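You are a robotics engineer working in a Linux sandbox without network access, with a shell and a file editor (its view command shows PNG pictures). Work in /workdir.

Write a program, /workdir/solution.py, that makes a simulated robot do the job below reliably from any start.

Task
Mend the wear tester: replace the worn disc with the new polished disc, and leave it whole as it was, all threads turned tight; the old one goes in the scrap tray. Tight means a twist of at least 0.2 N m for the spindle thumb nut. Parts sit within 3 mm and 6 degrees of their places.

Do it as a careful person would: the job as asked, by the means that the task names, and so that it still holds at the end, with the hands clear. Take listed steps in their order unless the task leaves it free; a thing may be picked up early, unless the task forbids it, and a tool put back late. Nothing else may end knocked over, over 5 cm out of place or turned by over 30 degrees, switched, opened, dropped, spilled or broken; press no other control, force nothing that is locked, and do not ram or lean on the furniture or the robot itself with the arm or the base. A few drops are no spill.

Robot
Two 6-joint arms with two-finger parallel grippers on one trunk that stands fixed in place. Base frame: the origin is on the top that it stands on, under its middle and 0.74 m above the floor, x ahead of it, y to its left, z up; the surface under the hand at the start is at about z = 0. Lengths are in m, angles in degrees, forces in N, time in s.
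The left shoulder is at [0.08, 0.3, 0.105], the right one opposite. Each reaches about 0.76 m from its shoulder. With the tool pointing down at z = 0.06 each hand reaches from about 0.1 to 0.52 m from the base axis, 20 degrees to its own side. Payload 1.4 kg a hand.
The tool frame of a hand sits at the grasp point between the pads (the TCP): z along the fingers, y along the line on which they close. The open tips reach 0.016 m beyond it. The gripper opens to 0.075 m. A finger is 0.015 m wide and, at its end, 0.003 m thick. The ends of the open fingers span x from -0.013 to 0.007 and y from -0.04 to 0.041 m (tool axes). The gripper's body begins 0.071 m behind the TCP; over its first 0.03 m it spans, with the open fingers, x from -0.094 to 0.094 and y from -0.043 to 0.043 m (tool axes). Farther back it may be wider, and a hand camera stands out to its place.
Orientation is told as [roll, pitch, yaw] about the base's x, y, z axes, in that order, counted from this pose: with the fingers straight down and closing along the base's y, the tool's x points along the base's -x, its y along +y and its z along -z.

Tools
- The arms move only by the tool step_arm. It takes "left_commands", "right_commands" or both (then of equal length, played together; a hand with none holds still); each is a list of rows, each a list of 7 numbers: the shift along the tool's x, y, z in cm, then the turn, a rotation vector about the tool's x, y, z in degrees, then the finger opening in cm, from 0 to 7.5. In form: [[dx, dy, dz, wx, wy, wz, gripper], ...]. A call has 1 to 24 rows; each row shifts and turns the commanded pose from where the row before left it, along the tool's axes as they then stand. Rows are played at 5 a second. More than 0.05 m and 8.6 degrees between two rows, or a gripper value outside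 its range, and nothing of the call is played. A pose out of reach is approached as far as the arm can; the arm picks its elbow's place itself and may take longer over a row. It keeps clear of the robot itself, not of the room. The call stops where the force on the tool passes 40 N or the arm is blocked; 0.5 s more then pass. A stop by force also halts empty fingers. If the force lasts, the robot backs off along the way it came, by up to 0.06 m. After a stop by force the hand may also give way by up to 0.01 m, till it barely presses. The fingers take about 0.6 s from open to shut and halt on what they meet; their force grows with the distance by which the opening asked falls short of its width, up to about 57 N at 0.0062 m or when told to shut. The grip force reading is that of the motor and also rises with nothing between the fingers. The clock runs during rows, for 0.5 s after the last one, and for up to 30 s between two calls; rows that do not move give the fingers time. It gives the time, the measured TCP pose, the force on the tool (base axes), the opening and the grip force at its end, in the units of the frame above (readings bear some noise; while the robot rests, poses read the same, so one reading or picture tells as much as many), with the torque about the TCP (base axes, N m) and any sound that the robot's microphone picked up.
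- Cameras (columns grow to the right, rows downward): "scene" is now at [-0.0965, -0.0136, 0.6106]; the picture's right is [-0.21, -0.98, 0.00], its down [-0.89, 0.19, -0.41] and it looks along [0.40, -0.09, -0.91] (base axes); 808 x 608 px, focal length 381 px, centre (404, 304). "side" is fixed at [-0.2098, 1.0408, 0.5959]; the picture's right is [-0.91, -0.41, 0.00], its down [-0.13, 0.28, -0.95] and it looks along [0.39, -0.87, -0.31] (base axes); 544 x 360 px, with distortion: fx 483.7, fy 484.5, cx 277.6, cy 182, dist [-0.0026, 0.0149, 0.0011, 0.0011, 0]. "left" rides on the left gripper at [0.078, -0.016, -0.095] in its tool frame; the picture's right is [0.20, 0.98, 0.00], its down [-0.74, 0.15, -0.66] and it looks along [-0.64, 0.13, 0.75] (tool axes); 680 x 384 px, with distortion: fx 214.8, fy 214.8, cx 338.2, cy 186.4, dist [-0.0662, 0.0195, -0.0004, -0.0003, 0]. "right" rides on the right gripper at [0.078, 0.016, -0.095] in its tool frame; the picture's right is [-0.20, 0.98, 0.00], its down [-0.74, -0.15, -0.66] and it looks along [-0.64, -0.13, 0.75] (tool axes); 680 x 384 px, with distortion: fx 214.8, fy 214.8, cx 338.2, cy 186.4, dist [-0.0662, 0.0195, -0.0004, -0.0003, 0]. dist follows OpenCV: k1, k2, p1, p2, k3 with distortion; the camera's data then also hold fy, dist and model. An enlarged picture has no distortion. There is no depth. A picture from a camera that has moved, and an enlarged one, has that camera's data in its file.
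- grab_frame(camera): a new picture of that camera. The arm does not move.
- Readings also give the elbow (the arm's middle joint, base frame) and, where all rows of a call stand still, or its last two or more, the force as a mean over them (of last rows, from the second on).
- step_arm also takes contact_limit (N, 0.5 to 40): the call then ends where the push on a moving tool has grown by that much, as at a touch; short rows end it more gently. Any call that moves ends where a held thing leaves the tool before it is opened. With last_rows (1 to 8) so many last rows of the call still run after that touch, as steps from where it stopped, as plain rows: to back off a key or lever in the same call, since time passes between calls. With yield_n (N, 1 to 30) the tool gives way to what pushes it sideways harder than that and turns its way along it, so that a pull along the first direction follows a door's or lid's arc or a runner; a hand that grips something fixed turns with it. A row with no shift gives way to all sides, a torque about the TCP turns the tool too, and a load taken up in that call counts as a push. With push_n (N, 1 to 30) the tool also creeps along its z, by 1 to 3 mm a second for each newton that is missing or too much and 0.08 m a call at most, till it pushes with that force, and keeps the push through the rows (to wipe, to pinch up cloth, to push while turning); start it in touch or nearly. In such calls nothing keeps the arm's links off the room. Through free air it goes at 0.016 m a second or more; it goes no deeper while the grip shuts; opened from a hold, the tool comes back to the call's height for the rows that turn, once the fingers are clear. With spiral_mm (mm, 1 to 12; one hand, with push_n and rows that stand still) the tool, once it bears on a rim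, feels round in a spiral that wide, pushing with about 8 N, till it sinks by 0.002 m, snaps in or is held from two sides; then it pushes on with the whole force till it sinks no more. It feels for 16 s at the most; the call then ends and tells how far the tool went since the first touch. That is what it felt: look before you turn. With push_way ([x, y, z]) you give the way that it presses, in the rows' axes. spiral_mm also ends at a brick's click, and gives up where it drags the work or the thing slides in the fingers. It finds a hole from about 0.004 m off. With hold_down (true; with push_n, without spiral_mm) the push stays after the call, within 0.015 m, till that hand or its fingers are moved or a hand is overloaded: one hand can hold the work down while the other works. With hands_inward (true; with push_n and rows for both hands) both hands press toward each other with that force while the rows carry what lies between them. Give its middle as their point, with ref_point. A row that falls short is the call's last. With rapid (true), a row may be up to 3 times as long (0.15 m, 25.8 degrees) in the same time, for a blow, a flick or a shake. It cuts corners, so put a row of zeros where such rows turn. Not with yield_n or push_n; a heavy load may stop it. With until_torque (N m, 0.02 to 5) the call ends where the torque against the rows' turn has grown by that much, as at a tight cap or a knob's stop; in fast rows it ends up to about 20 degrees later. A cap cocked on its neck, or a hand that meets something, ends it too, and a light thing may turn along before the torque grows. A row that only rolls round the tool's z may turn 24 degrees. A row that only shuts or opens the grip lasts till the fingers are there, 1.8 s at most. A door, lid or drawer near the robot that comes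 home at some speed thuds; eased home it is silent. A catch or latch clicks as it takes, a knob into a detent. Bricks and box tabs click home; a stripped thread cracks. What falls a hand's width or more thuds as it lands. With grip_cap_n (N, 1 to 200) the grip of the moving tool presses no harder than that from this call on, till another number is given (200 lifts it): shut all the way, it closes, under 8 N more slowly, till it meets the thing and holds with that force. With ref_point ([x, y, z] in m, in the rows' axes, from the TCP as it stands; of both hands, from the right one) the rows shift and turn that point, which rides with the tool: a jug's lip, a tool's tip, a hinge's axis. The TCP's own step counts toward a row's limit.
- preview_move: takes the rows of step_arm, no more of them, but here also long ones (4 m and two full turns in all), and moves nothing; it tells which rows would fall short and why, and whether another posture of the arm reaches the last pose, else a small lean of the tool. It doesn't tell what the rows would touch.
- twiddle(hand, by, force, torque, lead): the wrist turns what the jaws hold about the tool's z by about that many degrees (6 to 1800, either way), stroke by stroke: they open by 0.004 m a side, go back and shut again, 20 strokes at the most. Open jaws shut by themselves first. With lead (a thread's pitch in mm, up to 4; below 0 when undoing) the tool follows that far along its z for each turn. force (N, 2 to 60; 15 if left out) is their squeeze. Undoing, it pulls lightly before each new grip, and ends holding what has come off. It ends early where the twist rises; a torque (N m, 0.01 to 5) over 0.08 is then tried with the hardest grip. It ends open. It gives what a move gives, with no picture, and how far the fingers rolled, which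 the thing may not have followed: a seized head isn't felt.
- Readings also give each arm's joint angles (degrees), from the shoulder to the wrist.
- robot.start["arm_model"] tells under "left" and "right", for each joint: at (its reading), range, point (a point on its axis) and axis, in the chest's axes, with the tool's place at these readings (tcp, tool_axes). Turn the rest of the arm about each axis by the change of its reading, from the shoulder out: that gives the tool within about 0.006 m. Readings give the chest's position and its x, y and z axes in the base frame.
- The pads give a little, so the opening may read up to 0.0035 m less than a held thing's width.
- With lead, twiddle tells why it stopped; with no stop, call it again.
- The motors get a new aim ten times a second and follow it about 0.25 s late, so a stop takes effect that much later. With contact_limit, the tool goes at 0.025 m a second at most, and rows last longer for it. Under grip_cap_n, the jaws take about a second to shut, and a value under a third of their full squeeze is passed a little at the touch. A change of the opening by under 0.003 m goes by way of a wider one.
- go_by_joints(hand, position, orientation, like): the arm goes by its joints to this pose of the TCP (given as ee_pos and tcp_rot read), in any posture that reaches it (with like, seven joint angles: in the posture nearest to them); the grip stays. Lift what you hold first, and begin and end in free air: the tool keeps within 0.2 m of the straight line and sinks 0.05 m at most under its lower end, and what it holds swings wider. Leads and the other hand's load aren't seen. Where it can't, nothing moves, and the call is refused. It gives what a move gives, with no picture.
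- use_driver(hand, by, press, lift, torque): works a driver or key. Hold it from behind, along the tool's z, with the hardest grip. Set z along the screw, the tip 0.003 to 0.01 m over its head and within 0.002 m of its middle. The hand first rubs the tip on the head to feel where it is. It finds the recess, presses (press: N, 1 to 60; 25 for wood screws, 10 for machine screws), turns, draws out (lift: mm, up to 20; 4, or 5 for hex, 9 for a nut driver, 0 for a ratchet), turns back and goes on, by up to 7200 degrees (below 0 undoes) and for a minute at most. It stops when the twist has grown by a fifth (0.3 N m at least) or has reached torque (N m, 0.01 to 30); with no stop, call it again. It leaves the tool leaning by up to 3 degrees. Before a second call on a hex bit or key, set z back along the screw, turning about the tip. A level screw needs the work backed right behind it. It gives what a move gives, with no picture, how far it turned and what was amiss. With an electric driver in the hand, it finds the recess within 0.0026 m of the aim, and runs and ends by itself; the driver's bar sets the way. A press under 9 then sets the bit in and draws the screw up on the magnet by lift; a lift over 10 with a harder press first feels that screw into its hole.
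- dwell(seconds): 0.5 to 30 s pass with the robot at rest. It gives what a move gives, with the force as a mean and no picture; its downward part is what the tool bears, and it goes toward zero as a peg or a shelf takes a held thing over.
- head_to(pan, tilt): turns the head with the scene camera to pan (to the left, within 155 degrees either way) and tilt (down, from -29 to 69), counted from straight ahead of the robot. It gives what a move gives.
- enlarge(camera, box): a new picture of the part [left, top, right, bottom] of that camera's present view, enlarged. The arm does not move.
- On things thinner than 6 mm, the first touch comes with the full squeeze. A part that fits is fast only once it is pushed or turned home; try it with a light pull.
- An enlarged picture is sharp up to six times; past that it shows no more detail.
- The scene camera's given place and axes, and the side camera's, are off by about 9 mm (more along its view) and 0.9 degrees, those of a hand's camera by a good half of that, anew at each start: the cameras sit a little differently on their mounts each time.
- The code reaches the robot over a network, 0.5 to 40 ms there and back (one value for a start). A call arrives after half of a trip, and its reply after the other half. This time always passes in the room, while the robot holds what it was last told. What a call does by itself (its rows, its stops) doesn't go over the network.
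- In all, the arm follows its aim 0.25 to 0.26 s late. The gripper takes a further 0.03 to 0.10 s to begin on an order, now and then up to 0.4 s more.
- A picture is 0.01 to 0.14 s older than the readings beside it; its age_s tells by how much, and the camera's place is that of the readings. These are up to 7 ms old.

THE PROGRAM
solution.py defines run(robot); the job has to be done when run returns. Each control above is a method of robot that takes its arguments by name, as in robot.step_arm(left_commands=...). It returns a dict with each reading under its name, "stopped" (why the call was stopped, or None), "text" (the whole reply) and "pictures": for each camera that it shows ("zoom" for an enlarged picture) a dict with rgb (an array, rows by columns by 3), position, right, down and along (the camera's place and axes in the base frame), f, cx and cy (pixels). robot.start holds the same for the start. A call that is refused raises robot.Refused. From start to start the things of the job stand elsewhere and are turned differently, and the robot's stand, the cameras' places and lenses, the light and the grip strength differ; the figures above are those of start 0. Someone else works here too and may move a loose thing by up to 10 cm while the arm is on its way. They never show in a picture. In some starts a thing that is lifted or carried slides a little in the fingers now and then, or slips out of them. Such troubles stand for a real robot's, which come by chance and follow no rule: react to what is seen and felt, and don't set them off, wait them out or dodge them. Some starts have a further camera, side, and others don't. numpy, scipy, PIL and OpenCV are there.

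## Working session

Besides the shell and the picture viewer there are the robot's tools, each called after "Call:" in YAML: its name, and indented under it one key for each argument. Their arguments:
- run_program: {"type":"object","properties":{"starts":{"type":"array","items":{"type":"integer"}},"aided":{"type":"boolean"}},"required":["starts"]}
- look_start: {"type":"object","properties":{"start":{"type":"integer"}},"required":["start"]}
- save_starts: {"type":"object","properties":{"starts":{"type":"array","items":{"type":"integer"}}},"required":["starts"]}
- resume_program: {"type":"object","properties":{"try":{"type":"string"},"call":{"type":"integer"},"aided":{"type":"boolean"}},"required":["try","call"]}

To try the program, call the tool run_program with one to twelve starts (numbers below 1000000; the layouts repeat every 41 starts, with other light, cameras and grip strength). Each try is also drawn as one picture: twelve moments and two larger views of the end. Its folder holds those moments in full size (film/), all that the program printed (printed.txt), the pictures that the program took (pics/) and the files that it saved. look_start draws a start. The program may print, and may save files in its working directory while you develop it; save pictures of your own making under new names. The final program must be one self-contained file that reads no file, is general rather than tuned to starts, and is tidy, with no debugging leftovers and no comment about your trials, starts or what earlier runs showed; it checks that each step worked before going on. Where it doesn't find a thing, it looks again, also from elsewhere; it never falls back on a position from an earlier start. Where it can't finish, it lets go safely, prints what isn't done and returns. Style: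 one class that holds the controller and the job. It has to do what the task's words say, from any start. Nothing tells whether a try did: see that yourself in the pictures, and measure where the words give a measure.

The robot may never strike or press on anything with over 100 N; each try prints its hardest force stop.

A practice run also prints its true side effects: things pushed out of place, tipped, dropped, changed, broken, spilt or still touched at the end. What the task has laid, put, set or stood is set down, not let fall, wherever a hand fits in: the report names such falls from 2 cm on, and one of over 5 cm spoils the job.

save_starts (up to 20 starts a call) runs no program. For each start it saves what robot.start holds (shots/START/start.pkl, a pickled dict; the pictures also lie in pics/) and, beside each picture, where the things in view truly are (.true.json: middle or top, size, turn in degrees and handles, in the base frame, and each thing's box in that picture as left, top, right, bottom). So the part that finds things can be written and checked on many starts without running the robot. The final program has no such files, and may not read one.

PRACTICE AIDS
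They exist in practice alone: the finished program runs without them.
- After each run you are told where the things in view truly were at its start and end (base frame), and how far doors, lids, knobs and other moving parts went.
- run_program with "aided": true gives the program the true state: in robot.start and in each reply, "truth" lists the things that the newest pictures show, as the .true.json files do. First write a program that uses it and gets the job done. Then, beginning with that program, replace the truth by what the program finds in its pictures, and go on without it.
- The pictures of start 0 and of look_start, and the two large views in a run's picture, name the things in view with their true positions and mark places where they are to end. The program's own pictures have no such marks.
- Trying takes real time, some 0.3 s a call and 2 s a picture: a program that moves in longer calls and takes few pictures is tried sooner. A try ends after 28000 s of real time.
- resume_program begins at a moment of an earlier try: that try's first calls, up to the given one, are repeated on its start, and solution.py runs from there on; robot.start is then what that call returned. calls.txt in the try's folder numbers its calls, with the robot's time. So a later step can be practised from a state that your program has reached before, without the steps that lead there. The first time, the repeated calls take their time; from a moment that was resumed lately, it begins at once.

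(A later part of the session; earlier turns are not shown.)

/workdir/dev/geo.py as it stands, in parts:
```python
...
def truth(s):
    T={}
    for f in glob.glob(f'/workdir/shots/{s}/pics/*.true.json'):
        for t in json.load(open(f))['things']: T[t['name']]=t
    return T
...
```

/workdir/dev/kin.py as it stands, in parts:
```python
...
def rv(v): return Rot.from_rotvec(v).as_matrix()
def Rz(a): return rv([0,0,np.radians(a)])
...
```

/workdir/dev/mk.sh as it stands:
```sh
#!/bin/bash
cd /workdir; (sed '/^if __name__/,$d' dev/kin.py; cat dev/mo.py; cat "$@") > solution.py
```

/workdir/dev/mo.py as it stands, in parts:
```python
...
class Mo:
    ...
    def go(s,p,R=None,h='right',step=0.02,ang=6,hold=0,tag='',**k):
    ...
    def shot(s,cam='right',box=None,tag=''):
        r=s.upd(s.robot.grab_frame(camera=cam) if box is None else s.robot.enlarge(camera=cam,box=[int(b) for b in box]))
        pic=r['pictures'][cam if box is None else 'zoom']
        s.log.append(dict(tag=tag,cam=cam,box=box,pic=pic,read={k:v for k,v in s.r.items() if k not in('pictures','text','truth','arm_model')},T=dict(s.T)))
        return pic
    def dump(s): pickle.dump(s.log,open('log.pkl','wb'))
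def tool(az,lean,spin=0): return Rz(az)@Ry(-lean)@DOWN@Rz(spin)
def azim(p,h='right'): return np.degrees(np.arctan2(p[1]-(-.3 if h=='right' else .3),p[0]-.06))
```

Call:
run_program:
  starts: [9]
  aided: true

```text
start 9: the program ran to its end; ended at 51 s after 66 calls; force stops 0; side effects: none; picture: runs/005_start9/film.png
truly, at the start (base frame, m): wear tester base middle [0.264, -0.103, 0.055], turned -43.0 degrees; polished disc middle [0.338, -0.317, 0.02], turned -95.0 degrees; clamp washer middle [0.26, -0.093, 0.07], turned -43.0 degrees; pin bridge middle [0.266, -0.098, 0.105], turned -43.0 degrees; wear pin middle [0.277, -0.109, 0.117], turned -43.0 degrees; pin weight middle [0.277, -0.109, 0.148], turned -43.0 degrees; spindle thumb nut middle [0.26, -0.093, 0.081], turned -43.0 degrees; worn disc middle [0.26, -0.093, 0.062], turned -43.0 degrees; scrap tray floor top [0.336, 0.168, 0.004], turned -88.0 degrees; disc stand middle [0.338, -0.317, 0.012], turned -95.0 degrees; scrap tray middle [0.336, 0.168, 0.014], turned -88.0 degrees; leaflet middle [0.525, -0.438, 0.133], turned -85.0 degrees
truly, at the end (base frame, m): wear tester base middle [0.264, -0.103, 0.055], turned -43.0 degrees; polished disc middle [0.338, -0.317, 0.02], turned -95.0 degrees; clamp washer middle [0.26, -0.093, 0.07], turned -43.0 degrees; pin bridge middle [0.266, -0.098, 0.105], turned -43.0 degrees; wear pin middle [0.277, -0.109, 0.117], turned -43.0 degrees; pin weight middle [0.277, -0.109, 0.148], turned -43.0 degrees; spindle thumb nut middle [0.26, -0.093, 0.081], turned -43.0 degrees; worn disc middle [0.26, -0.093, 0.062], turned -43.0 degrees; scrap tray floor top [0.336, 0.168, 0.004], turned -88.0 degrees; scrap tray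 middle [0.336, 0.168, 0.014], turned -88.0 degrees; disc stand middle [0.338, -0.317, 0.012], turned -95.0 degrees; leaflet middle [0.525, -0.438, 0.133], turned -85.0 degrees
t 29.4 p [ 0.3602 -0.2977  0.1995] err mm [ 0.2 -0.7 -0.5] deg [-0.   0.1  0.2] F [0.9, -0.7, 1.2]  gap 0.075 0.2  
small1 t 30.1 p [ 0.3604 -0.2961  0.1997] err mm [ 0.4 -0.1 -0.3] deg [0.1 0.1 0.2] F [1.1, 0.3, 1.8]  gap 0.075 0.1  
small1 t 30.9 p [ 0.3602 -0.2953  0.1996] err mm [ 0.2 -0.3 -0.4] deg [0.1 0.1 0.2] F [1.6, -1.0, 0.9]  gap 0.075 0.0  
small1 t 31.6 p [ 0.3603 -0.2941  0.1997] err mm [ 0.3 -0.1 -0.3] deg [0.1 0.1 0.2] F [0.9, -0.7, 0.4]  gap 0.075 0.1  
small1 t 32.3 p [ 0.3602 -0.2935  0.1995] err mm [ 0.2 -0.5 -0.5] deg [0.1 0.1 0.2] F [0.2, -0.8, -0.6]  gap 0.075 0.0  
small1 t 33.0 p [ 0.3603 -0.2922  0.1994] err mm [ 0.3 -0.2 -0.6] deg [0.1 0.1 0.2] F [1.8, -0.5, 1.8]  gap 0.075 0.2  
small1 t 33.7 p [ 0.3594 -0.293   0.1992] err mm [-0.6  0.  -0.8] deg [0.2 0.1 0.2] F [1.5, -0.4, 1.8]  gap 0.075 0.1  
small1 t 34.4 p [ 0.3595 -0.2933  0.1991] err mm [-0.5  0.7 -0.9] deg [0.2 0.2 0.1] F [0.9, 0.0, 1.6]  gap 0.075 0.0  
small1 t 35.2 p [ 0.3596 -0.2942  0.1993] err mm [-0.4  0.8 -0.7] deg [0.1 0.2 0. ] F [0.6, 0.9, 1.2]  gap 0.075 0.1  
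small1 t 35.9 p [ 0.3597 -0.295   0.1993] err mm [-0.3  1.  -0.7] deg [0.1 0.2 0. ] F [1.1, -0.7, 1.4]  gap 0.075 0.1  
small1 t 36.6 p [ 0.3596 -0.2963  0.1992] err mm [-0.4  0.7 -0.8] deg [0.  0.2 0. ] F [1.4, 0.9, 1.4]  gap 0.075 0.2  
small1 t 37.3 p [ 0.3596 -0.2976  0.1994] err mm [-0.4  0.4 -0.6] deg [-0.1  0.2 -0. ] F [1.4, 0.2, 0.1]  gap 0.075 0.0  
small1 t 38.0 p [ 0.3599 -0.2987  0.1994] err mm [-0.1  0.3 -0.6] deg [-0.1  0.2 -0. ] F [-3.8, 0.7, -3.1]  gap 0.075 0.1  
small1 t 38.7 p [ 0.3596 -0.3003  0.1994] err mm [-0.4 -0.3 -0.6] deg [-0.2  0.2 -0.1] F [-2.0, 0.4, -1.3]  gap 0.075 0.0  
a t 41.9 p [ 0.1909 -0.1652  0.219 ] err mm [ 0.4 -0.3 -1. ] deg [-0.   0.1  0.1] F [1.8, -0.4, -0.7] [0.85, -0.31, -0.82] gap 0.075 0.0  
b t 43.8 p [ 0.2561 -0.093   0.2196] err mm [-3.9  0.  -0.4] deg [-0.4  0.3 -0.2] F [-2.6, -0.8, -1.4] [-2.25, -1.98, -3.36] gap 0.075 0.1  
a t 45.7 p [ 0.1934 -0.1625  0.2212] err mm [2.9 2.4 1.2] deg [ 0.2 -0.2  0.1] F [0.8, 0.2, 1.0] [1.72, 0.59, 2.37] gap 0.075 0.0  
c t 47.5 p [ 0.2041 -0.1506  0.1518] err mm [-0.3 -0.1  1.8] deg [ 0.1 -0.4  0.2] F [-0.1, -0.5, 0.4] [0.15, -0.11, 1.37] gap 0.075 0.0  
d t 49.4 p [ 0.2055 -0.15    0.1303] err mm [1.1 0.5 0.3] deg [-0.1  0.5 -0. ] F [1.2, 0.6, 2.5] [0.95, 0.8, 2.14] gap 0.075 0.0  
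 t 51.1 p [ 0.2053 -0.1507  0.1305] err mm [ 0.9 -0.2  0.5] deg [ 0.2  0.2 -0. ] F [0.3, 0.7, 0.9] [0.45, 0.86, 0.94] gap 0.0001 46.0
```

```bash
cd /workdir; d=$(ls -d runs/* | tail -1); cat $d/printed.txt; ls $d $d/pics
```

```text
up t 1.6 p [ 0.3604 -0.3004  0.2011] err mm [ 0.4 -0.4  1.1] deg [-0.1  0.3 -0.1] F [-0.1, 0.1, 1.1]  gap 0.075 0.0  
still t 2.5 p [ 0.3603 -0.3002  0.2011] err mm [ 0.3 -0.2  1.1] deg [0.  0.3 0. ] F [1.8, 0.2, 2.0] [1.64, 0.36, 1.53] gap 0.075 0.1  
still t 3.4 p [ 0.3603 -0.3002  0.2011] err mm [ 0.3 -0.2  1.1] deg [0.  0.3 0. ] F [2.2, 0.0, 1.6] [2.24, 0.3, 1.26] gap 0.075 0.0  
still t 4.3 p [ 0.3603 -0.3002  0.2011] err mm [ 0.3 -0.2  1.1] deg [0.  0.3 0. ] F [2.4, 0.9, 1.2] [1.74, 0.29, 1.61] gap 0.075 0.1  
small2 t 5.0 p [ 0.3603 -0.3003  0.2011] err mm [ 0.3 -0.3  0.1] deg [ 0.   0.3 -0.1] F [-0.1, 0.4, 0.9]  gap 0.075 0.2  
small2 t 5.8 p [ 0.3603 -0.2999  0.2012] err mm [ 0.3  0.1 -0.8] deg [0.  0.3 0. ] F [2.0, -0.3, 0.7]  gap 0.075 0.0  
small2 t 6.5 p [ 0.3599 -0.3002  0.2013] err mm [-0.1 -0.2 -1.7] deg [0.  0.4 0. ] F [3.1, 1.1, 2.4]  gap 0.075 0.1  
small2 t 7.2 p [ 0.3598 -0.3001  0.2015] err mm [-0.2 -0.1 -2.5] deg [-0.   0.4  0.1] F [-0.1, -0.6, -0.2]  gap 0.075 0.0  
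small2 t 7.9 p [ 0.3599 -0.2998  0.2019] err mm [-0.1  0.2 -3.1] deg [-0.   0.3  0.1] F [-0.4, 0.3, -1.2]  gap 0.075 0.1  
small2 t 8.6 p [ 0.3604 -0.3006  0.2036] err mm [ 0.4 -0.6 -2.4] deg [0.  0.1 0. ] F [-3.0, 0.8, -3.6]  gap 0.075 0.1  
small2 t 9.3 p [ 0.3608 -0.2999  0.2053] err mm [ 0.8  0.1 -1.7] deg [ 0.  -0.1  0.1] F [-2.1, -0.2, -2.1]  gap 0.075 0.0  
small2 t 10.1 p [ 0.3608 -0.2999  0.2053] err mm [ 0.8  0.1 -2.7] deg [ 0.  -0.1  0.1] F [-0.6, 0.5, -0.8]  gap 0.075 0.1  
small2 t 10.8 p [ 0.3608 -0.2999  0.2053] err mm [ 0.8  0.1 -1.7] deg [ 0.  -0.1  0.1] F [-1.7, -0.1, -1.4]  gap 0.075 0.1  
small2 t 11.5 p [ 0.3608 -0.2999  0.2053] err mm [ 0.8  0.1 -0.7] deg [ 0.  -0.1  0.1] F [1.0, 0.2, 1.5]  gap 0.075 0.0  
small2 t 12.2 p [ 0.3608 -0.2999  0.2053] err mm [0.8 0.1 0.3] deg [ 0.  -0.1  0.1] F [1.6, 0.9, 1.0]  gap 0.075 0.0  
small2 t 12.9 p [ 0.3601 -0.3001  0.2042] err mm [ 0.1 -0.1  0.2] deg [-0.   0.1  0.1] F [1.6, 0.0, 1.1]  gap 0.075 0.1  
small2 t 13.6 p [ 0.3602 -0.2997  0.2032] err mm [0.2 0.3 0.2] deg [-0.   0.1  0.1] F [1.0, 0.6, 0.8]  gap 0.075 0.0  
small2 t 14.4 p [ 0.3601 -0.2998  0.2023] err mm [0.1 0.2 0.3] deg [-0.   0.2  0.1] F [1.4, -0.1, 1.0]  gap 0.075 0.1  
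small2 t 15.1 p [ 0.3598 -0.3     0.2009] err mm [-0.2  0.  -0.1] deg [-0.   0.3  0.1] F [1.5, -0.5, 1.4]  gap 0.075 0.0  
small2 t 15.8 p [ 0.3593 -0.2999  0.1993] err mm [-0.7  0.1 -0.7] deg [-0.   0.3  0.1] F [1.5, 0.3, 1.8]  gap 0.075 0.0  
small0 t 16.5 p [ 0.3598 -0.2996  0.1993] err mm [-1.2  0.4 -0.7] deg [-0.   0.2  0.2] F [-1.5, -0.1, -1.7]  gap 0.075 0.1  
small0 t 17.2 p [ 0.3598 -0.3003  0.1994] err mm [-2.2 -0.3 -0.6] deg [-0.   0.2  0.1] F [-1.4, 0.2, -0.9]  gap 0.075 0.0  
small0 t 17.9 p [ 0.3613 -0.3001  0.2   ] err mm [-1.7 -0.1  0. ] deg [-0.   0.1  0.1] F [-1.0, -0.4, -1.4]  gap 0.075 0.0  
small0 t 18.7 p [ 0.3614 -0.3     0.2   ] err mm [-2.6  0.   0. ] deg [-0.   0.1  0.1] F [-0.4, 0.9, -0.2]  gap 0.075 0.2  
small0 t 19.4 p [ 0.3623 -0.2996  0.1996] err mm [-2.7  0.4 -0.4] deg [-0.   0.2  0.2] F [-1.6, 0.9, -0.9]  gap 0.075 0.0  
small0 t 20.1 p [ 0.364  -0.2998  0.1993] err mm [-2.   0.2 -0.7] deg [-0.1  0.3  0.2] F [-4.6, 0.3, -3.4]  gap 0.075 0.1  
small0 t 20.8 p [ 0.3653 -0.3005  0.1998] err mm [-1.7 -0.5 -0.2] deg [-0.   0.2  0.1] F [-1.8, 1.0, -2.3]  gap 0.075 0.0  
small0 t 21.5 p [ 0.3654 -0.3     0.1998] err mm [-2.6  0.  -0.2] deg [-0.1  0.1  0.1] F [-0.9, -0.5, 0.3]  gap 0.075 0.1  
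small0 t 22.2 p [ 0.3654 -0.3002  0.1999] err mm [-1.6 -0.2 -0.1] deg [-0.   0.1  0.1] F [-1.7, -0.5, -1.1]  gap 0.075 0.2  
small0 t 23.0 p [ 0.3653 -0.3001  0.1998] err mm [-0.7 -0.1 -0.2] deg [-0.1  0.1  0.1] F [0.1, -0.4, 1.2]  gap 0.075 0.0  
small0 t 23.7 p [ 0.3653 -0.3001  0.1998] err mm [ 0.3 -0.1 -0.2] deg [-0.   0.1  0.1] F [2.0, 0.0, 1.4]  gap 0.075 0.0  
small0 t 24.4 p [ 0.3646 -0.3002  0.1996] err mm [ 0.6 -0.2 -0.4] deg [-0.   0.2  0.1] F [2.0, -0.8, 1.9]  gap 0.075 0.1  
small0 t 25.1 p [ 0.3644 -0.3003  0.2001] err mm [ 1.4 -0.3  0.1] deg [-0.   0.1  0.1] F [1.1, 0.0, 0.9]  gap 0.075 0.0  
small0 t 25.8 p [ 0.363  -0.3001  0.1995] err mm [ 1.  -0.1 -0.5] deg [-0.   0.1  0.1] F [1.8, 0.9, 2.1]  gap 0.075 0.0  
small0 t 26.6 p [ 0.3619 -0.3003  0.2003] err mm [ 0.9 -0.3  0.3] deg [ 0.  -0.   0.1] F [0.9, 0.4, 1.3]  gap 0.075 0.1  
small0 t 27.3 p [ 0.3607 -0.3002  0.1999] err mm [ 0.7 -0.2 -0.1] deg [ 0.  -0.   0.1] F [1.2, 0.8, 0.9]  gap 0.075 0.0  
small1 t 28.0 p [ 0.3604 -0.2996  0.1996] err mm [ 0.4 -0.6 -0.4] deg [-0.   0.1  0.2] F [1.6, -0.8, 1.3]  gap 0.075 0.1  
small1 t 28.7 p [ 0.3604 -0.2991  0.1996] err mm [ 0.4 -1.1 -0.4] deg [-0.   0.1  0.2] F [-0.1, -0.5, 0.7]  gap 0.075 0.0  
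small1 t 29.4 p [ 0.3602 -0.2977  0.1995] err mm [ 0.2 -0.7 -0.5] deg [-0.   0.1  0.2] F [0.9, -0.7, 1.2]  gap 0.075 0.2  
small1 t 30.1 p [ 0.3604 -0.2961  0.1997] err mm [ 0.4 -0.1 -0.3] deg [0.1 0.1 0.2] F [1.1, 0.3, 1.8]  gap 0.075 0.1  
small1 t 30.9 p [ 0.3602 -0.2953  0.1996] err mm [ 0.2 -0.3 -0.4] deg [0.1 0.1 0.2] F [1.6, -1.0, 0.9]  gap 0.075 0.0  
small1 t 31.6 p [ 0.3603 -0.2941  0.1997] err mm [ 0.3 -0.1 -0.3] deg [0.1 0.1 0.2] F [0.9, -0.7, 0.4]  gap 0.075 0.1  
small1 t 32.3 p [ 0.3602 -0.2935  0.1995] err mm [ 0.2 -0.5 -0.5] deg [0.1 0.1 0.2] F [0.2, -0.8, -0.6]  gap 0.075 0.0  
small1 t 33.0 p [ 0.3603 -0.2922  0.1994] err mm [ 0.3 -0.2 -0.6] deg [0.1 0.1 0.2] F [1.8, -0.5, 1.8]  gap 0.075 0.2  
small1 t 33.7 p [ 0.3594 -0.293   0.1992] err mm [-0.6  0.  -0.8] deg [0.2 0.1 0.2] F [1.5, -0.4, 1.8]  gap 0.075 0.1  
small1 t 34.4 p [ 0.3595 -0.2933  0.1991] err mm [-0.5  0.7 -0.9] deg [0.2 0.2 0.1] F [0.9, 0.0, 1.6]  gap 0.075 0.0  
small1 t 35.2 p [ 0.3596 -0.2942  0.1993] err mm [-0.4  0.8 -0.7] deg [0.1 0.2 0. ] F [0.6, 0.9, 1.2]  gap 0.075 0.1  
small1 t 35.9 p [ 0.3597 -0.295   0.1993] err mm [-0.3  1.  -0.7] deg [0.1 0.2 0. ] F [1.1, -0.7, 1.4]  gap 0.075 0.1  
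small1 t 36.6 p [ 0.3596 -0.2963  0.1992] err mm [-0.4  0.7 -0.8] deg [0.  0.2 0. ] F [1.4, 0.9, 1.4]  gap 0.075 0.2  
small1 t 37.3 p [ 0.3596 -0.2976  0.1994] err mm [-0.4  0.4 -0.6] deg [-0.1  0.2 -0. ] F [1.4, 0.2, 0.1]  gap 0.075 0.0  
small1 t 38.0 p [ 0.3599 -0.2987  0.1994] err mm [-0.1  0.3 -0.6] deg [-0.1  0.2 -0. ] F [-3.8, 0.7, -3.1]  gap 0.075 0.1  
small1 t 38.7 p [ 0.3596 -0.3003  0.1994] err mm [-0.4 -0.3 -0.6] deg [-0.2  0.2 -0.1] F [-2.0, 0.4, -1.3]  gap 0.075 0.0  
a t 41.9 p [ 0.1909 -0.1652  0.219 ] err mm [ 0.4 -0.3 -1. ] deg [-0.   0.1  0.1] F [1.8, -0.4, -0.7] [0.85, -0.31, -0.82] gap 0.075 0.0  
b t 43.8 p [ 0.2561 -0.093   0.2196] err mm [-3.9  0.  -0.4] deg [-0.4  0.3 -0.2] F [-2.6, -0.8, -1.4] [-2.25, -1.98, -3.36] gap 0.075 0.1  
a t 45.7 p [ 0.1934 -0.1625  0.2212] err mm [2.9 2.4 1.2] deg [ 0.2 -0.2  0.1] F [0.8, 0.2, 1.0] [1.72, 0.59, 2.37] gap 0.075 0.0  
c t 47.5 p [ 0.2041 -0.1506  0.1518] err mm [-0.3 -0.1  1.8] deg [ 0.1 -0.4  0.2] F [-0.1, -0.5, 0.4] [0.15, -0.11, 1.37] gap 0.075 0.0  
d t 49.4 p [ 0.2055 -0.15    0.1303] err mm [1.1 0.5 0.3] deg [-0.1  0.5 -0. ] F [1.2, 0.6, 2.5] [0.95, 0.8, 2.14] gap 0.075 0.0  
 t 51.1 p [ 0.2053 -0.1507  0.1305] err mm [ 0.9 -0.2  0.5] deg [ 0.2  0.2 -0. ] F [0.3, 0.7, 0.9] [0.45, 0.86, 0.94] gap 0.0001 46.0  
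runs/005_start9:
calls.txt
film
film.png
log.pkl
pics
printed.txt
solution.py

runs/005_start9/pics:
000_left.json
000_left.png
000_right.json
000_right.png
000_scene.json
000_scene.png
000_side.json
000_side.png
001_right.json
001_right.png
063_right.json
063_right.png
065_right.json
065_right.png
069_right.json
069_right.png
070_zoom.json
070_zoom.png
072_right.json
072_right.png
073_zoom.json
073_zoom.png
075_right.json
075_right.png
```

```bash
cd /workdir; cat > dev/mosaic.py <<'E'
import sys
from PIL import Image, ImageDraw
def mosaic(files,out,cols=2,scale=1.0):
    ims=[Image.open(f).convert('RGB') for f in files]
    w=int(max(i.width for i in ims)*scale);h=int(max(i.height for i in ims)*scale)
    W=Image.new('RGB',(w*cols,h*((len(ims)+cols-1)//cols)))
    for k,i in enumerate(ims):
        j=i.resize((int(i.width*scale),int(i.height*scale)),Image.LANCZOS)
        ImageDraw.Draw(j).text((3,3),'/'.join(files[k].split('/')[-3::2]),fill=(255,255,0))
        W.paste(j,(k%cols*w,k//cols*h))
    W.save(out)
if __name__=='__main__': mosaic(sys.argv[3:],'/workdir/dev/m.png',int(sys.argv[1]),float(sys.argv[2]))
E
python3 dev/mosaic.py 2 1 runs/005_start9/pics/0[67]*.png
```

```text
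(no output)
```

View /workdir/dev/m.png

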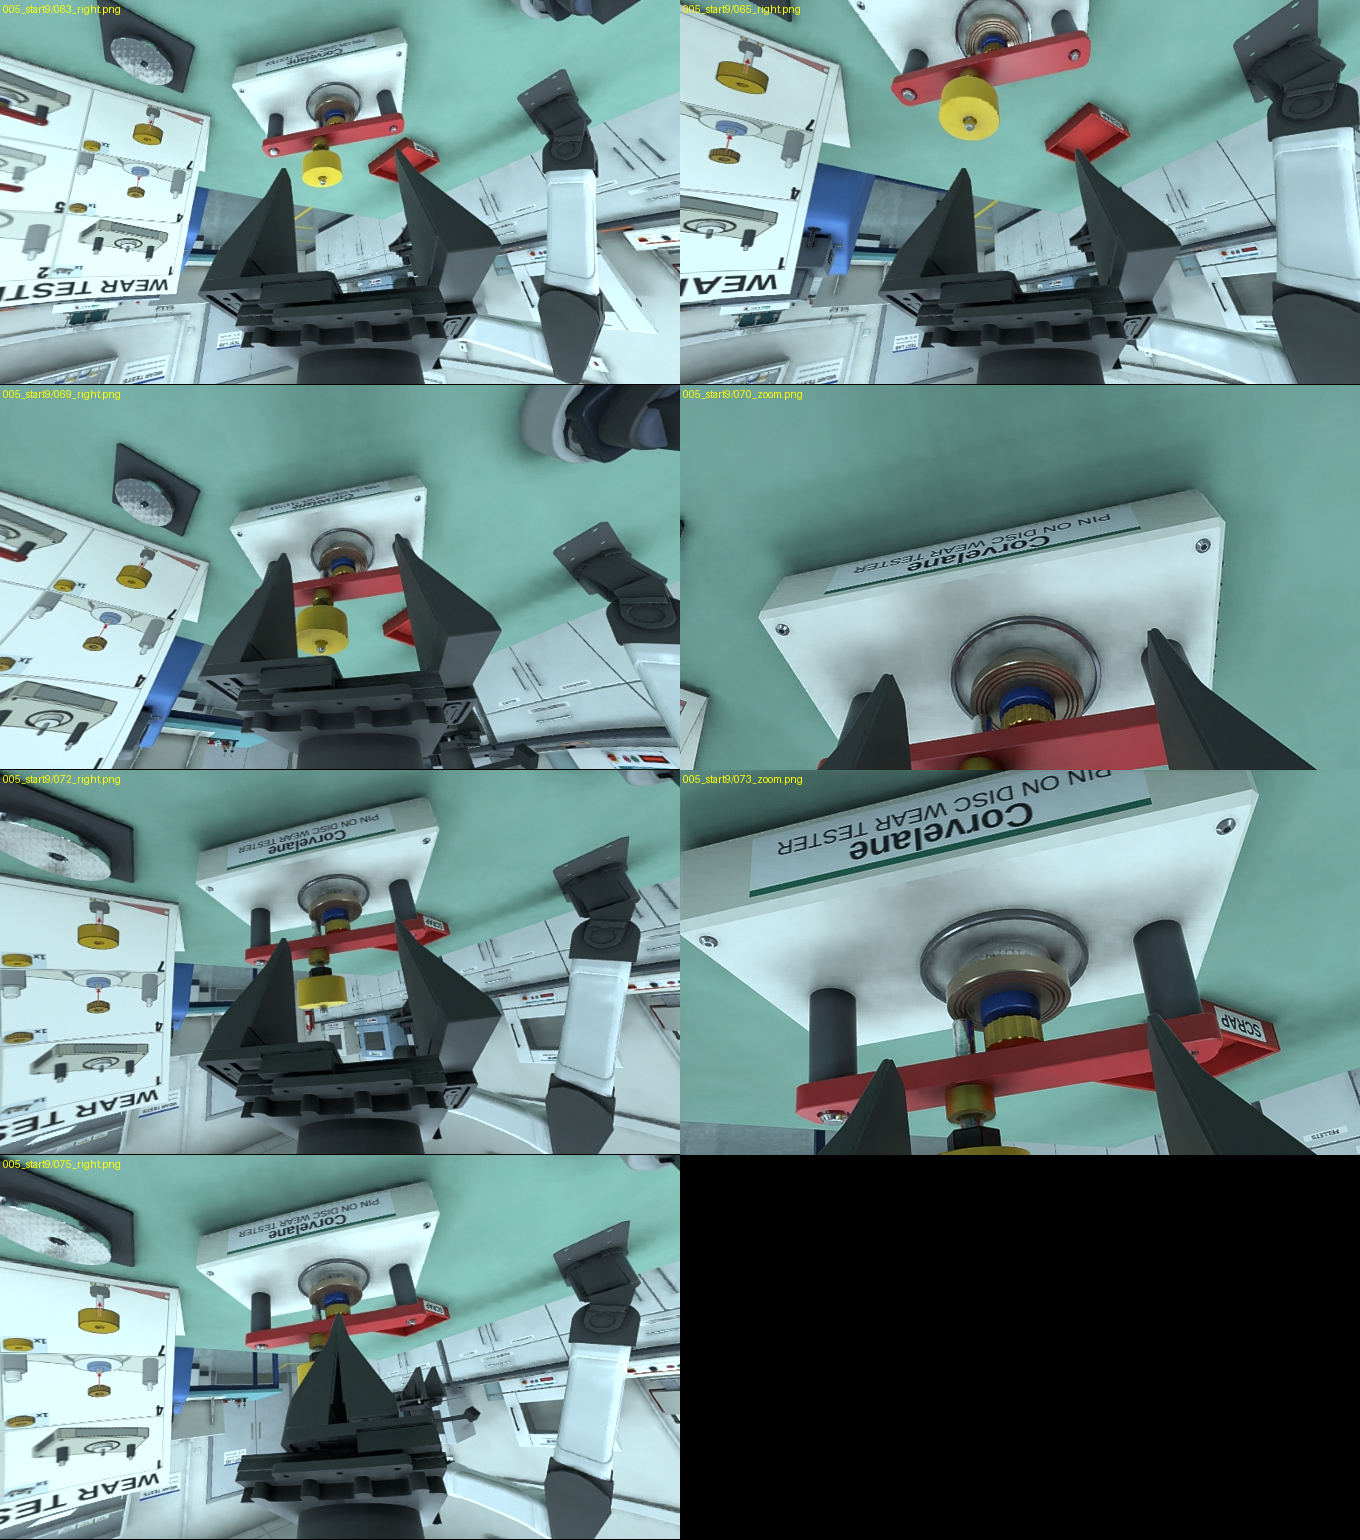

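```bash
cd /workdir; cat > dev/vis0.py <<'E'
import numpy as np, cv2, json
from PIL import Image
from kin import *
def loadpic(f):
    d=json.load(open(f[:-4]+'.json')); d['rgb']=np.array(Image.open(f).convert('RGB')); return d
class Cam:
    def __init__(s,pic):
        s.rgb=pic['rgb']; s.f=np.array([pic['f'],pic.get('fy',pic['f'])]); s.c=np.array([pic['cx'],pic['cy']]); s.k=pic.get('dist')
        s.R=Rot.from_matrix(np.array([pic['right'],pic['down'],pic['along']]).T).as_matrix(); s.t=np.array(pic['position'],float)
    def pix(s,C):
        x=C[...,:2]/np.maximum(C[...,2:],1e-3)
        if s.k is not None:
            k1,k2,p1,p2,k3=s.k; r2=np.minimum((x**2).sum(-1),6); u,v=x[...,0],x[...,1]
            g=1+r2*(k1+r2*(k2+r2*k3))
            x=np.stack([u*g+2*p1*u*v+p2*(r2+2*u*u),v*g+p1*(r2+2*v*v)+2*p2*u*v],-1)
        return x*s.f+s.c
    def proj(s,P): return s.pix((np.asarray(P)-s.t)@s.R)
E
cat > dev/ba0.py <<'E'
from vis0 import *
from geo import truth
from scipy.optimize import least_squares
# hand-picked points -> first guess of the geometry
obs=[('runs/003_start0/pics/001_zoom.png',0,dict(pin=(484,119),pegS=(211,183),pegL=(641,258),s1=(140,391),s2=(646,484),postS=(214,302),c1=(119,413),c2=(663,512),b1=(126,456),b2=(643,550),c3=(694,254))),
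('runs/004_start3/pics/008_zoom.png',3,dict(pin=(447,113),pegS=(155,234),pegL=(614,221),s1=(110,492),s2=(690,471),s4=(97,235),c1=(88,520),c2=(718,498),b1=(88,577),b2=(708,555),c4=(76,221))),
('runs/005_start9/pics/070_zoom.png',9,dict(s2=(102,245),s1=(523,161),c2=(82,226),c1=(540,129),b2=(104,192),b1=(517,105))),
('runs/003_start0/pics/002_zoom.png',0,dict(pin=(208,55),pegL=(263,106),s2=(331,192),s3=(239,156),c2=(343,196),b2=(341,238)))]
known=dict(pin=[.023,0,.168])
def pts(g):
    xs,xl,zt,x0,x1,y0,y1,ins=g
    return dict(pin=[.023,0,.168],pegS=[xs,0,.109],pegL=[xl,0,.109],s1=[x0+ins,y0+ins,zt],s2=[x1-ins,y0+ins,zt],s3=[x1-ins,y1-ins,zt],s4=[x0+ins,y1-ins,zt],c1=[x0,y0,zt],c2=[x1,y0,zt],c3=[x1,y1,zt],c4=[x0,y1,zt],b1=[x0,y0,0],b2=[x1,y0,0])
cams=[]
for f,s,o in obs:
    c=Cam(loadpic('/workdir/'+f)); T=truth(s)['worn disc']; R=Rz(T['yaw']); t=np.array(T['centre'])*[1,1,0]
    c.R=R.T@c.R; c.t=R.T@(c.t-t); cams.append(c)
def res(x):
    P=pts(x[:8]); r=[]
    for i,(c,(f,s,o)) in enumerate(zip(cams,obs)):
        d=x[8+6*i:14+6*i]
        for k,uv in o.items():
            if k in P: r+=list(c.pix((np.array(P[k])-c.t-d[:3])@(rv(d[3:])@c.R))-uv)
        r+=list(d[:3]/0.008)+list(d[3:]/(0.015 if i!=2 else .06))
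    r.append((x[0]+x[1]-0.016)*1e4)
    return r
o=least_squares(res,np.r_[[-.072,.088,.04,-.097,.117,-.066,.057,.01],np.zeros(24)],loss='soft_l1',x_scale=0.01)
print(np.round(o.x[:8],4)); print(np.round(o.x[8:].reshape(-1,6)*[1e3,1e3,1e3,57,57,57],1)); print(np.round(o.fun,1))
E
cd dev; python3 ba0.py
```

```text
[-0.0723  0.0883  0.0388 -0.098   0.1198 -0.0618  0.0599  0.0081]
[[-5.7  1.3 -1.5  0.5 -0.5 -0.3]
 [ 9.1 -1.7  0.8 -0.5  0.1 -0.1]
 [-2.7 -1.1  8.4  1.   0.9  0.9]
 [-1.6 -4.3 19.3  0.3  0.2  0.2]]
[-0.1  0.6  0.   0.3 -1.3 -0.9  3.   2.9  0.1  1.6 -0.5 -5.6  1.6 -4.6
 -0.8 -1.1 -0.   0.9  0.1  0.  -0.7  0.2 -0.2  0.6 -0.6 -0.4  0.1 -0.
 -0.2  0.3  0.5 -1.1  0.2  2.6 -0.6  3.2  0.6  1.6 -0.4 -2.   1.6 -2.5
 -0.3  0.3 -9.7  0.   0.3 -1.   1.1 -0.2  0.1 -0.6  0.1 -0.1  0.5 -4.8
 -0.7 -4.2 -3.4  3.2  2.4  6.   0.7  0.  -0.4 -0.1 -0.3 -0.1  1.   0.3
  0.3  0.3  0.  -0.5  0.9 -1.3 -1.6  2.7 -1.4  2.6  0.3 -1.1  0.8  0.1
 -0.2 -0.5  2.4  0.3  0.3  0.2  0. ]
```

```bash
cd /workdir; cat > dev/e2.py <<'E'
def pbox(pic,P,w,asp):
    d=np.array(P)-pic['position']; z=d@pic['along']
    u=pic['cx']+pic['f']*(d@pic['right'])/z; v=pic['cy']+pic['f']*(d@pic['down'])/z
    return [u-w/2,v-w*asp/2,u+w/2,v+w*asp/2]
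def run(robot):
    m=Mo(robot); sp=np.array(m.T['worn disc']['centre']); az=azim(sp)
    sc=m.shot('scene')
    m.go([0.33,-0.3,0.2],tool(0,20),tag='up')
    m.go([0.2,-0.2,0.3],tool(40,50),tag='up')
    for g in (7.5,5,2.5,0):
        m.grip['right']=g; m.go(m.cmd['right'][0],hold=3); m.shot(tag='g'); m.shot(box=[190,130,520,317],tag='g'); 
    m.shot(box=[280,130,400,198],tag='g')
    m.grip['right']=4
    for sp_ in (0,90,-90,45):
        m.go([0.16,-0.08,0.3],tool(70,60,sp_),hold=2); m.shot('scene',pbox(sc,m.cmd['right'][0]+m.cmd['right'][1]@[0,0,-.04],200,.75),tag='sc')
    m.dump()
E
dev/mk.sh dev/e2.py
```

```text
(no output)
```

Call:
run_program:
  starts: [8]
  aided: true

```text
start 8: the program ran to its end; ended at 30 s after 26 calls; force stops 0; side effects: none; picture: runs/006_start8/film.png
truly, at the start (base frame, m): wear tester base middle [0.326, -0.107, 0.055], turned -114.0 degrees; polished disc middle [0.271, -0.33, 0.02], turned -120.0 degrees; clamp washer middle [0.334, -0.1, 0.07], turned -114.0 degrees; pin bridge middle [0.331, -0.107, 0.105], turned -114.0 degrees; wear pin middle [0.325, -0.121, 0.117], turned -114.0 degrees; pin weight middle [0.325, -0.121, 0.148], turned -114.0 degrees; spindle thumb nut middle [0.334, -0.1, 0.081], turned -114.0 degrees; worn disc middle [0.334, -0.1, 0.062], turned -114.0 degrees; scrap tray floor top [0.291, 0.121, 0.004], turned -96.0 degrees; leaflet middle [0.56, -0.327, 0.133], turned -86.0 degrees; disc stand middle [0.271, -0.33, 0.012], turned -120.0 degrees; scrap tray middle [0.291, 0.121, 0.014], turned -96.0 degrees
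truly, at the end (base frame, m): wear tester base middle [0.326, -0.107, 0.055], turned -114.0 degrees; polished disc middle [0.271, -0.33, 0.02], turned -120.0 degrees; clamp washer middle [0.334, -0.1, 0.07], turned -114.0 degrees; pin bridge middle [0.331, -0.107, 0.105], turned -114.0 degrees; wear pin middle [0.325, -0.121, 0.117], turned -114.0 degrees; pin weight middle [0.325, -0.121, 0.148], turned -114.0 degrees; spindle thumb nut middle [0.334, -0.1, 0.081], turned -114.0 degrees; worn disc middle [0.334, -0.1, 0.062], turned -114.0 degrees; scrap tray floor top [0.291, 0.121, 0.004], turned -96.0 degrees; scrap tray middle [0.291, 0.121, 0.014], turned -96.0 degrees; disc stand middle [0.271, -0.33, 0.012], turned -120.0 degrees
up t 1.6 p [ 0.3319 -0.299   0.1997] err mm [ 1.9  1.  -0.3] deg [0.1 0.2 0. ] F [3.5, -0.9, 2.8]  gap 0.0748 0.1  
up t 4.1 p [ 0.199  -0.1992  0.2978] err mm [-1.   0.8 -2.2] deg [0.2 0.7 0.4] F [1.2, -2.3, -2.9]  gap 0.0748 0.1  
 t 5.4 p [ 0.1995 -0.1998  0.2978] err mm [-0.5  0.2 -2.2] deg [-0.   0.5  0.2] F [2.2, -3.7, -0.6] [2.15, -3.0, -0.89] gap 0.0748 0.1  
 t 7.0 p [ 0.1992 -0.2     0.2982] err mm [-0.8  0.  -1.8] deg [0.  0.6 0.3] F [0.1, -0.1, -1.0] [0.61, -0.23, -0.97] gap 0.0501 0.1  
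 t 8.6 p [ 0.1989 -0.1998  0.298 ] err mm [-1.1  0.2 -2. ] deg [-0.2  0.3  0.3] F [-1.8, 1.2, -1.5] [-0.44, 0.38, -1.98] gap 0.0248 0.1  
 t 10.2 p [ 0.1991 -0.1999  0.2989] err mm [-0.9  0.1 -1.1] deg [-0.   0.1 -0. ] F [0.4, -0.1, -1.1] [0.25, -0.5, -1.52] gap 0.0001 44.0  
 t 12.6 p [ 0.1587 -0.082   0.3013] err mm [-1.3 -2.   1.3] deg [ 0.2  0.  -0.5] F [0.1, -1.0, 0.4] [1.11, -1.61, 1.71] gap 0.0401 0.1  
 t 16.5 p [ 0.1602 -0.0799  0.3004] err mm [0.2 0.1 0.4] deg [-0.1 -0.3  0.1] F [0.1, 0.9, 0.4] [0.34, 0.74, 1.26] gap 0.0401 0.1  
 t 24.0 p [ 0.16   -0.0799  0.2995] err mm [ 0.   0.1 -0.5] deg [-0.1  0.1  0. ] F [0.4, 0.9, 1.5] [0.2, 0.55, 2.77] gap 0.0401 0.0  
 t 30.0 p [ 0.1603 -0.0803  0.3005] err mm [ 0.3 -0.3  0.5] deg [-0.  -0.2  0.2] F [-0.7, 1.4, 1.4] [-0.56, 0.85, 1.51] gap 0.0401 0.1
```

```bash
cd /workdir; d=$(ls -d runs/* | tail -1); ls $d/pics/*zoom.png;  python3 dev/mosaic.py 3 0.8 $d/pics/*zoom.png
```

```text
runs/006_start8/pics/007_zoom.png
runs/006_start8/pics/010_zoom.png
runs/006_start8/pics/013_zoom.png
runs/006_start8/pics/016_zoom.png
runs/006_start8/pics/017_zoom.png
runs/006_start8/pics/020_zoom.png
runs/006_start8/pics/022_zoom.png
runs/006_start8/pics/026_zoom.png
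runs/006_start8/pics/030_zoom.png
```

View /workdir/dev/m.png

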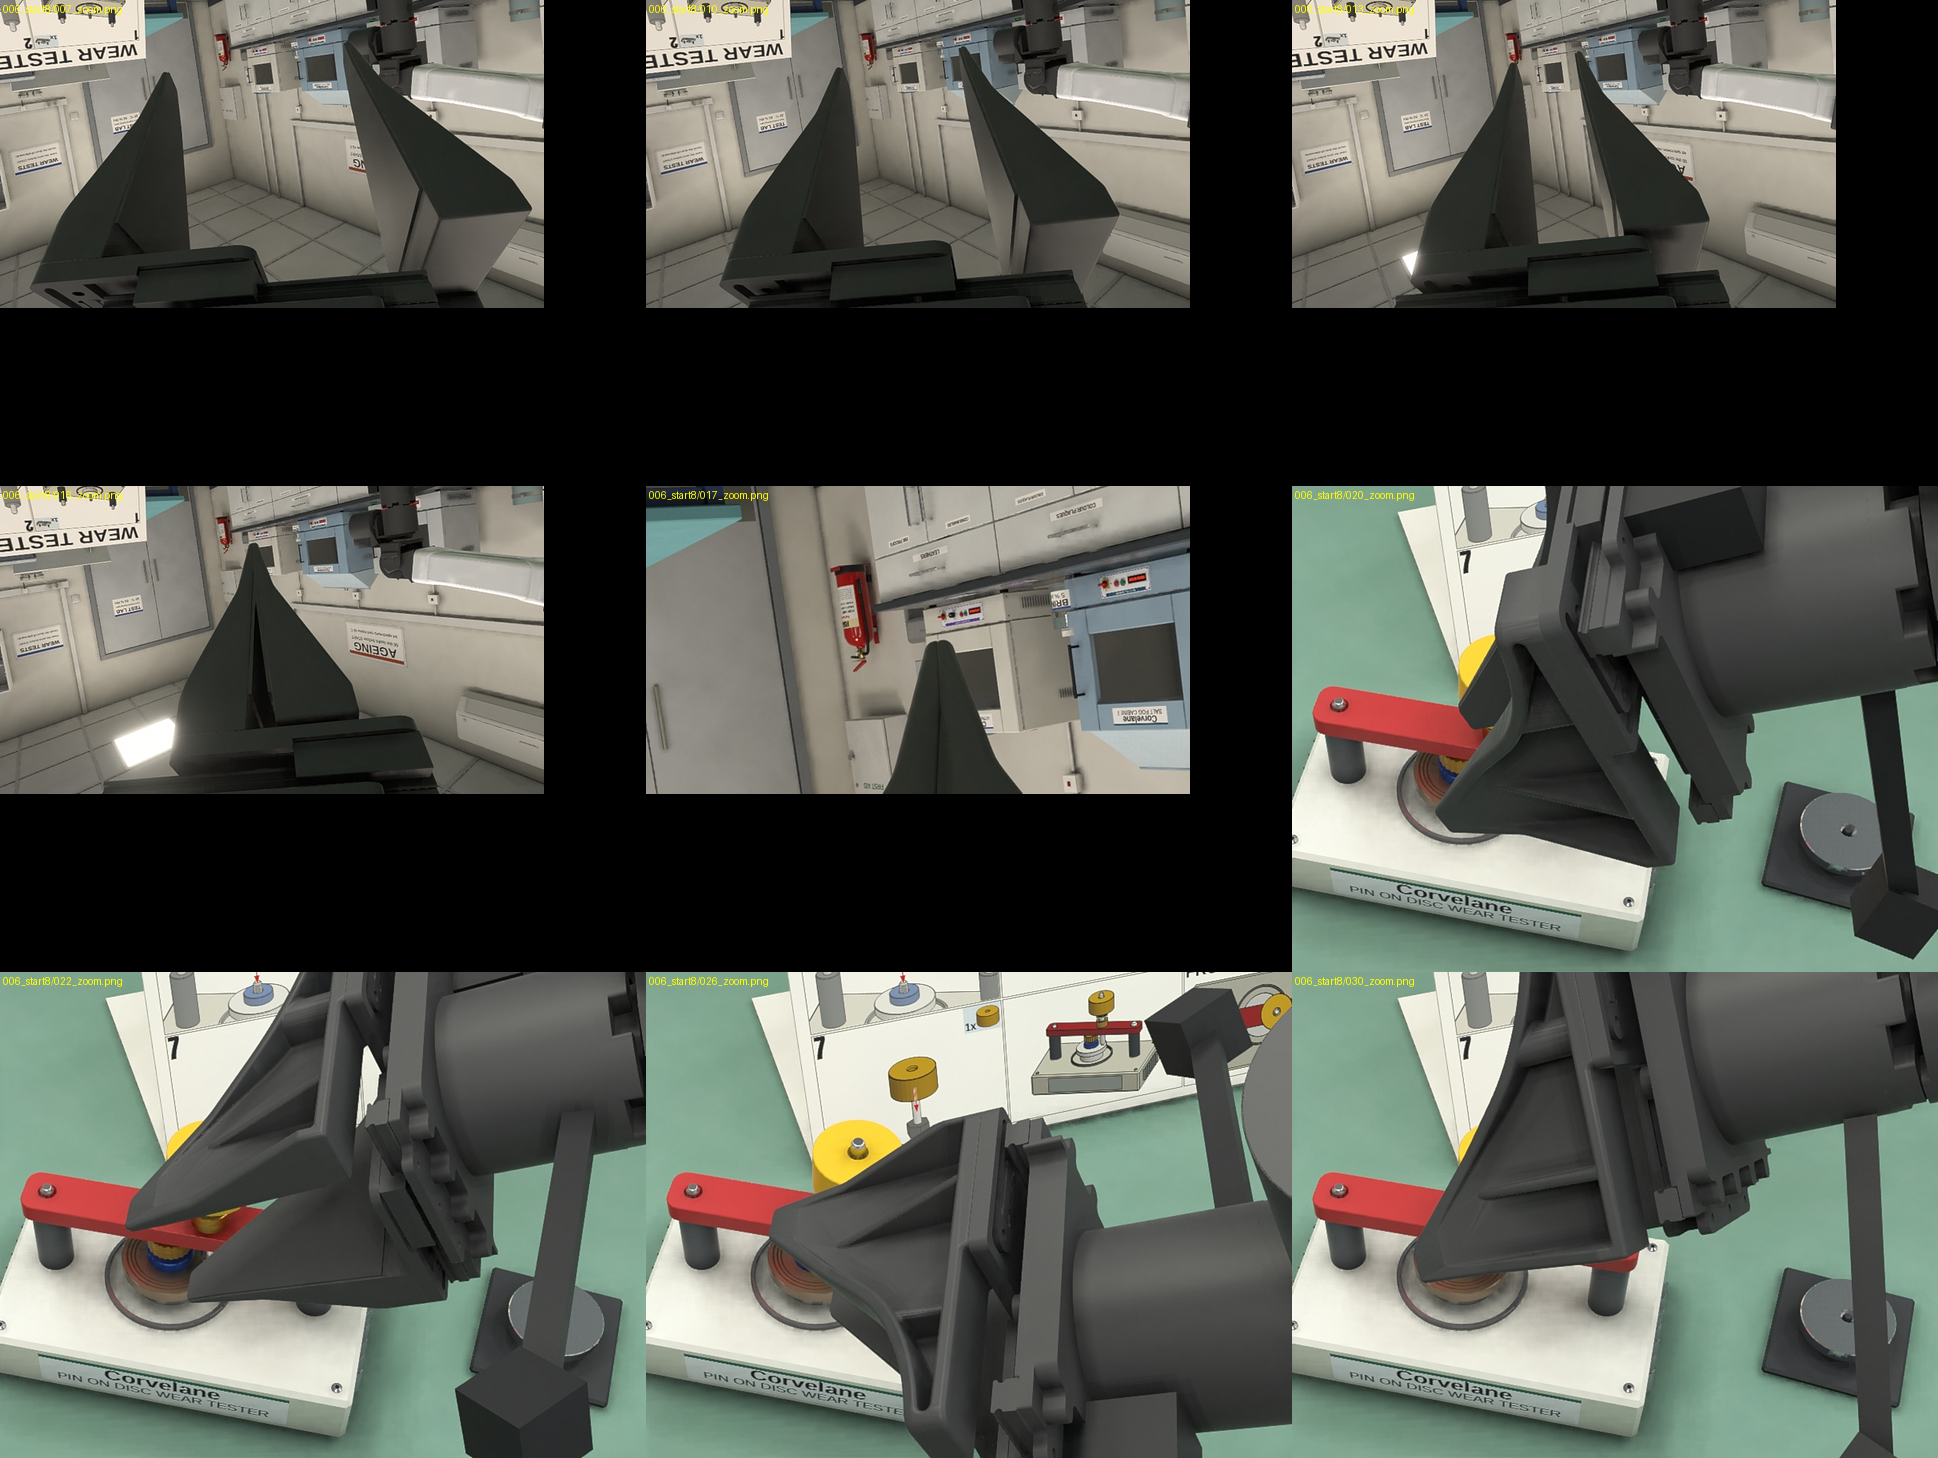

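```bash
cd /workdir; python3 -c "
from PIL import Image, ImageDraw
import numpy as np
W=Image.new('RGB',(1360,768*2))
for k,n in enumerate(['007','013']):
    a=np.array(Image.open(f'runs/006_start8/pics/{n}_zoom.png').convert('RGB'))/255.
    i=Image.fromarray((a**0.55*255).astype('uint8')).resize((1360,768),Image.BICUBIC); W.paste(i,(0,768*k))
W.save('dev/m.png')
"; cat runs/006_start8/pics/007_zoom.json; cat runs/006_start8/pics/006_right.json
```

```text
{"position": [0.0961, -0.2681, 0.2988], "right": [-0.5292, 0.833, 0.1611], "down": [0.0879, -0.135, 0.987], "along": [0.844, 0.5365, -0.0019], "f": 420.1, "cx": 303.8, "cy": 115.1, "age_s": 0.024}{"position": [0.0961, -0.2681, 0.2988], "right": [-0.5292, 0.833, 0.1611], "down": [0.088, -0.135, 0.987], "along": [0.844, 0.5365, -0.0019], "f": 214.8, "cx": 338.2, "cy": 186.4, "fy": 214.8, "dist": [-0.0662, 0.0195, -0.0004, -0.0003, 0], "model": "radial", "age_s": 0.027}
```

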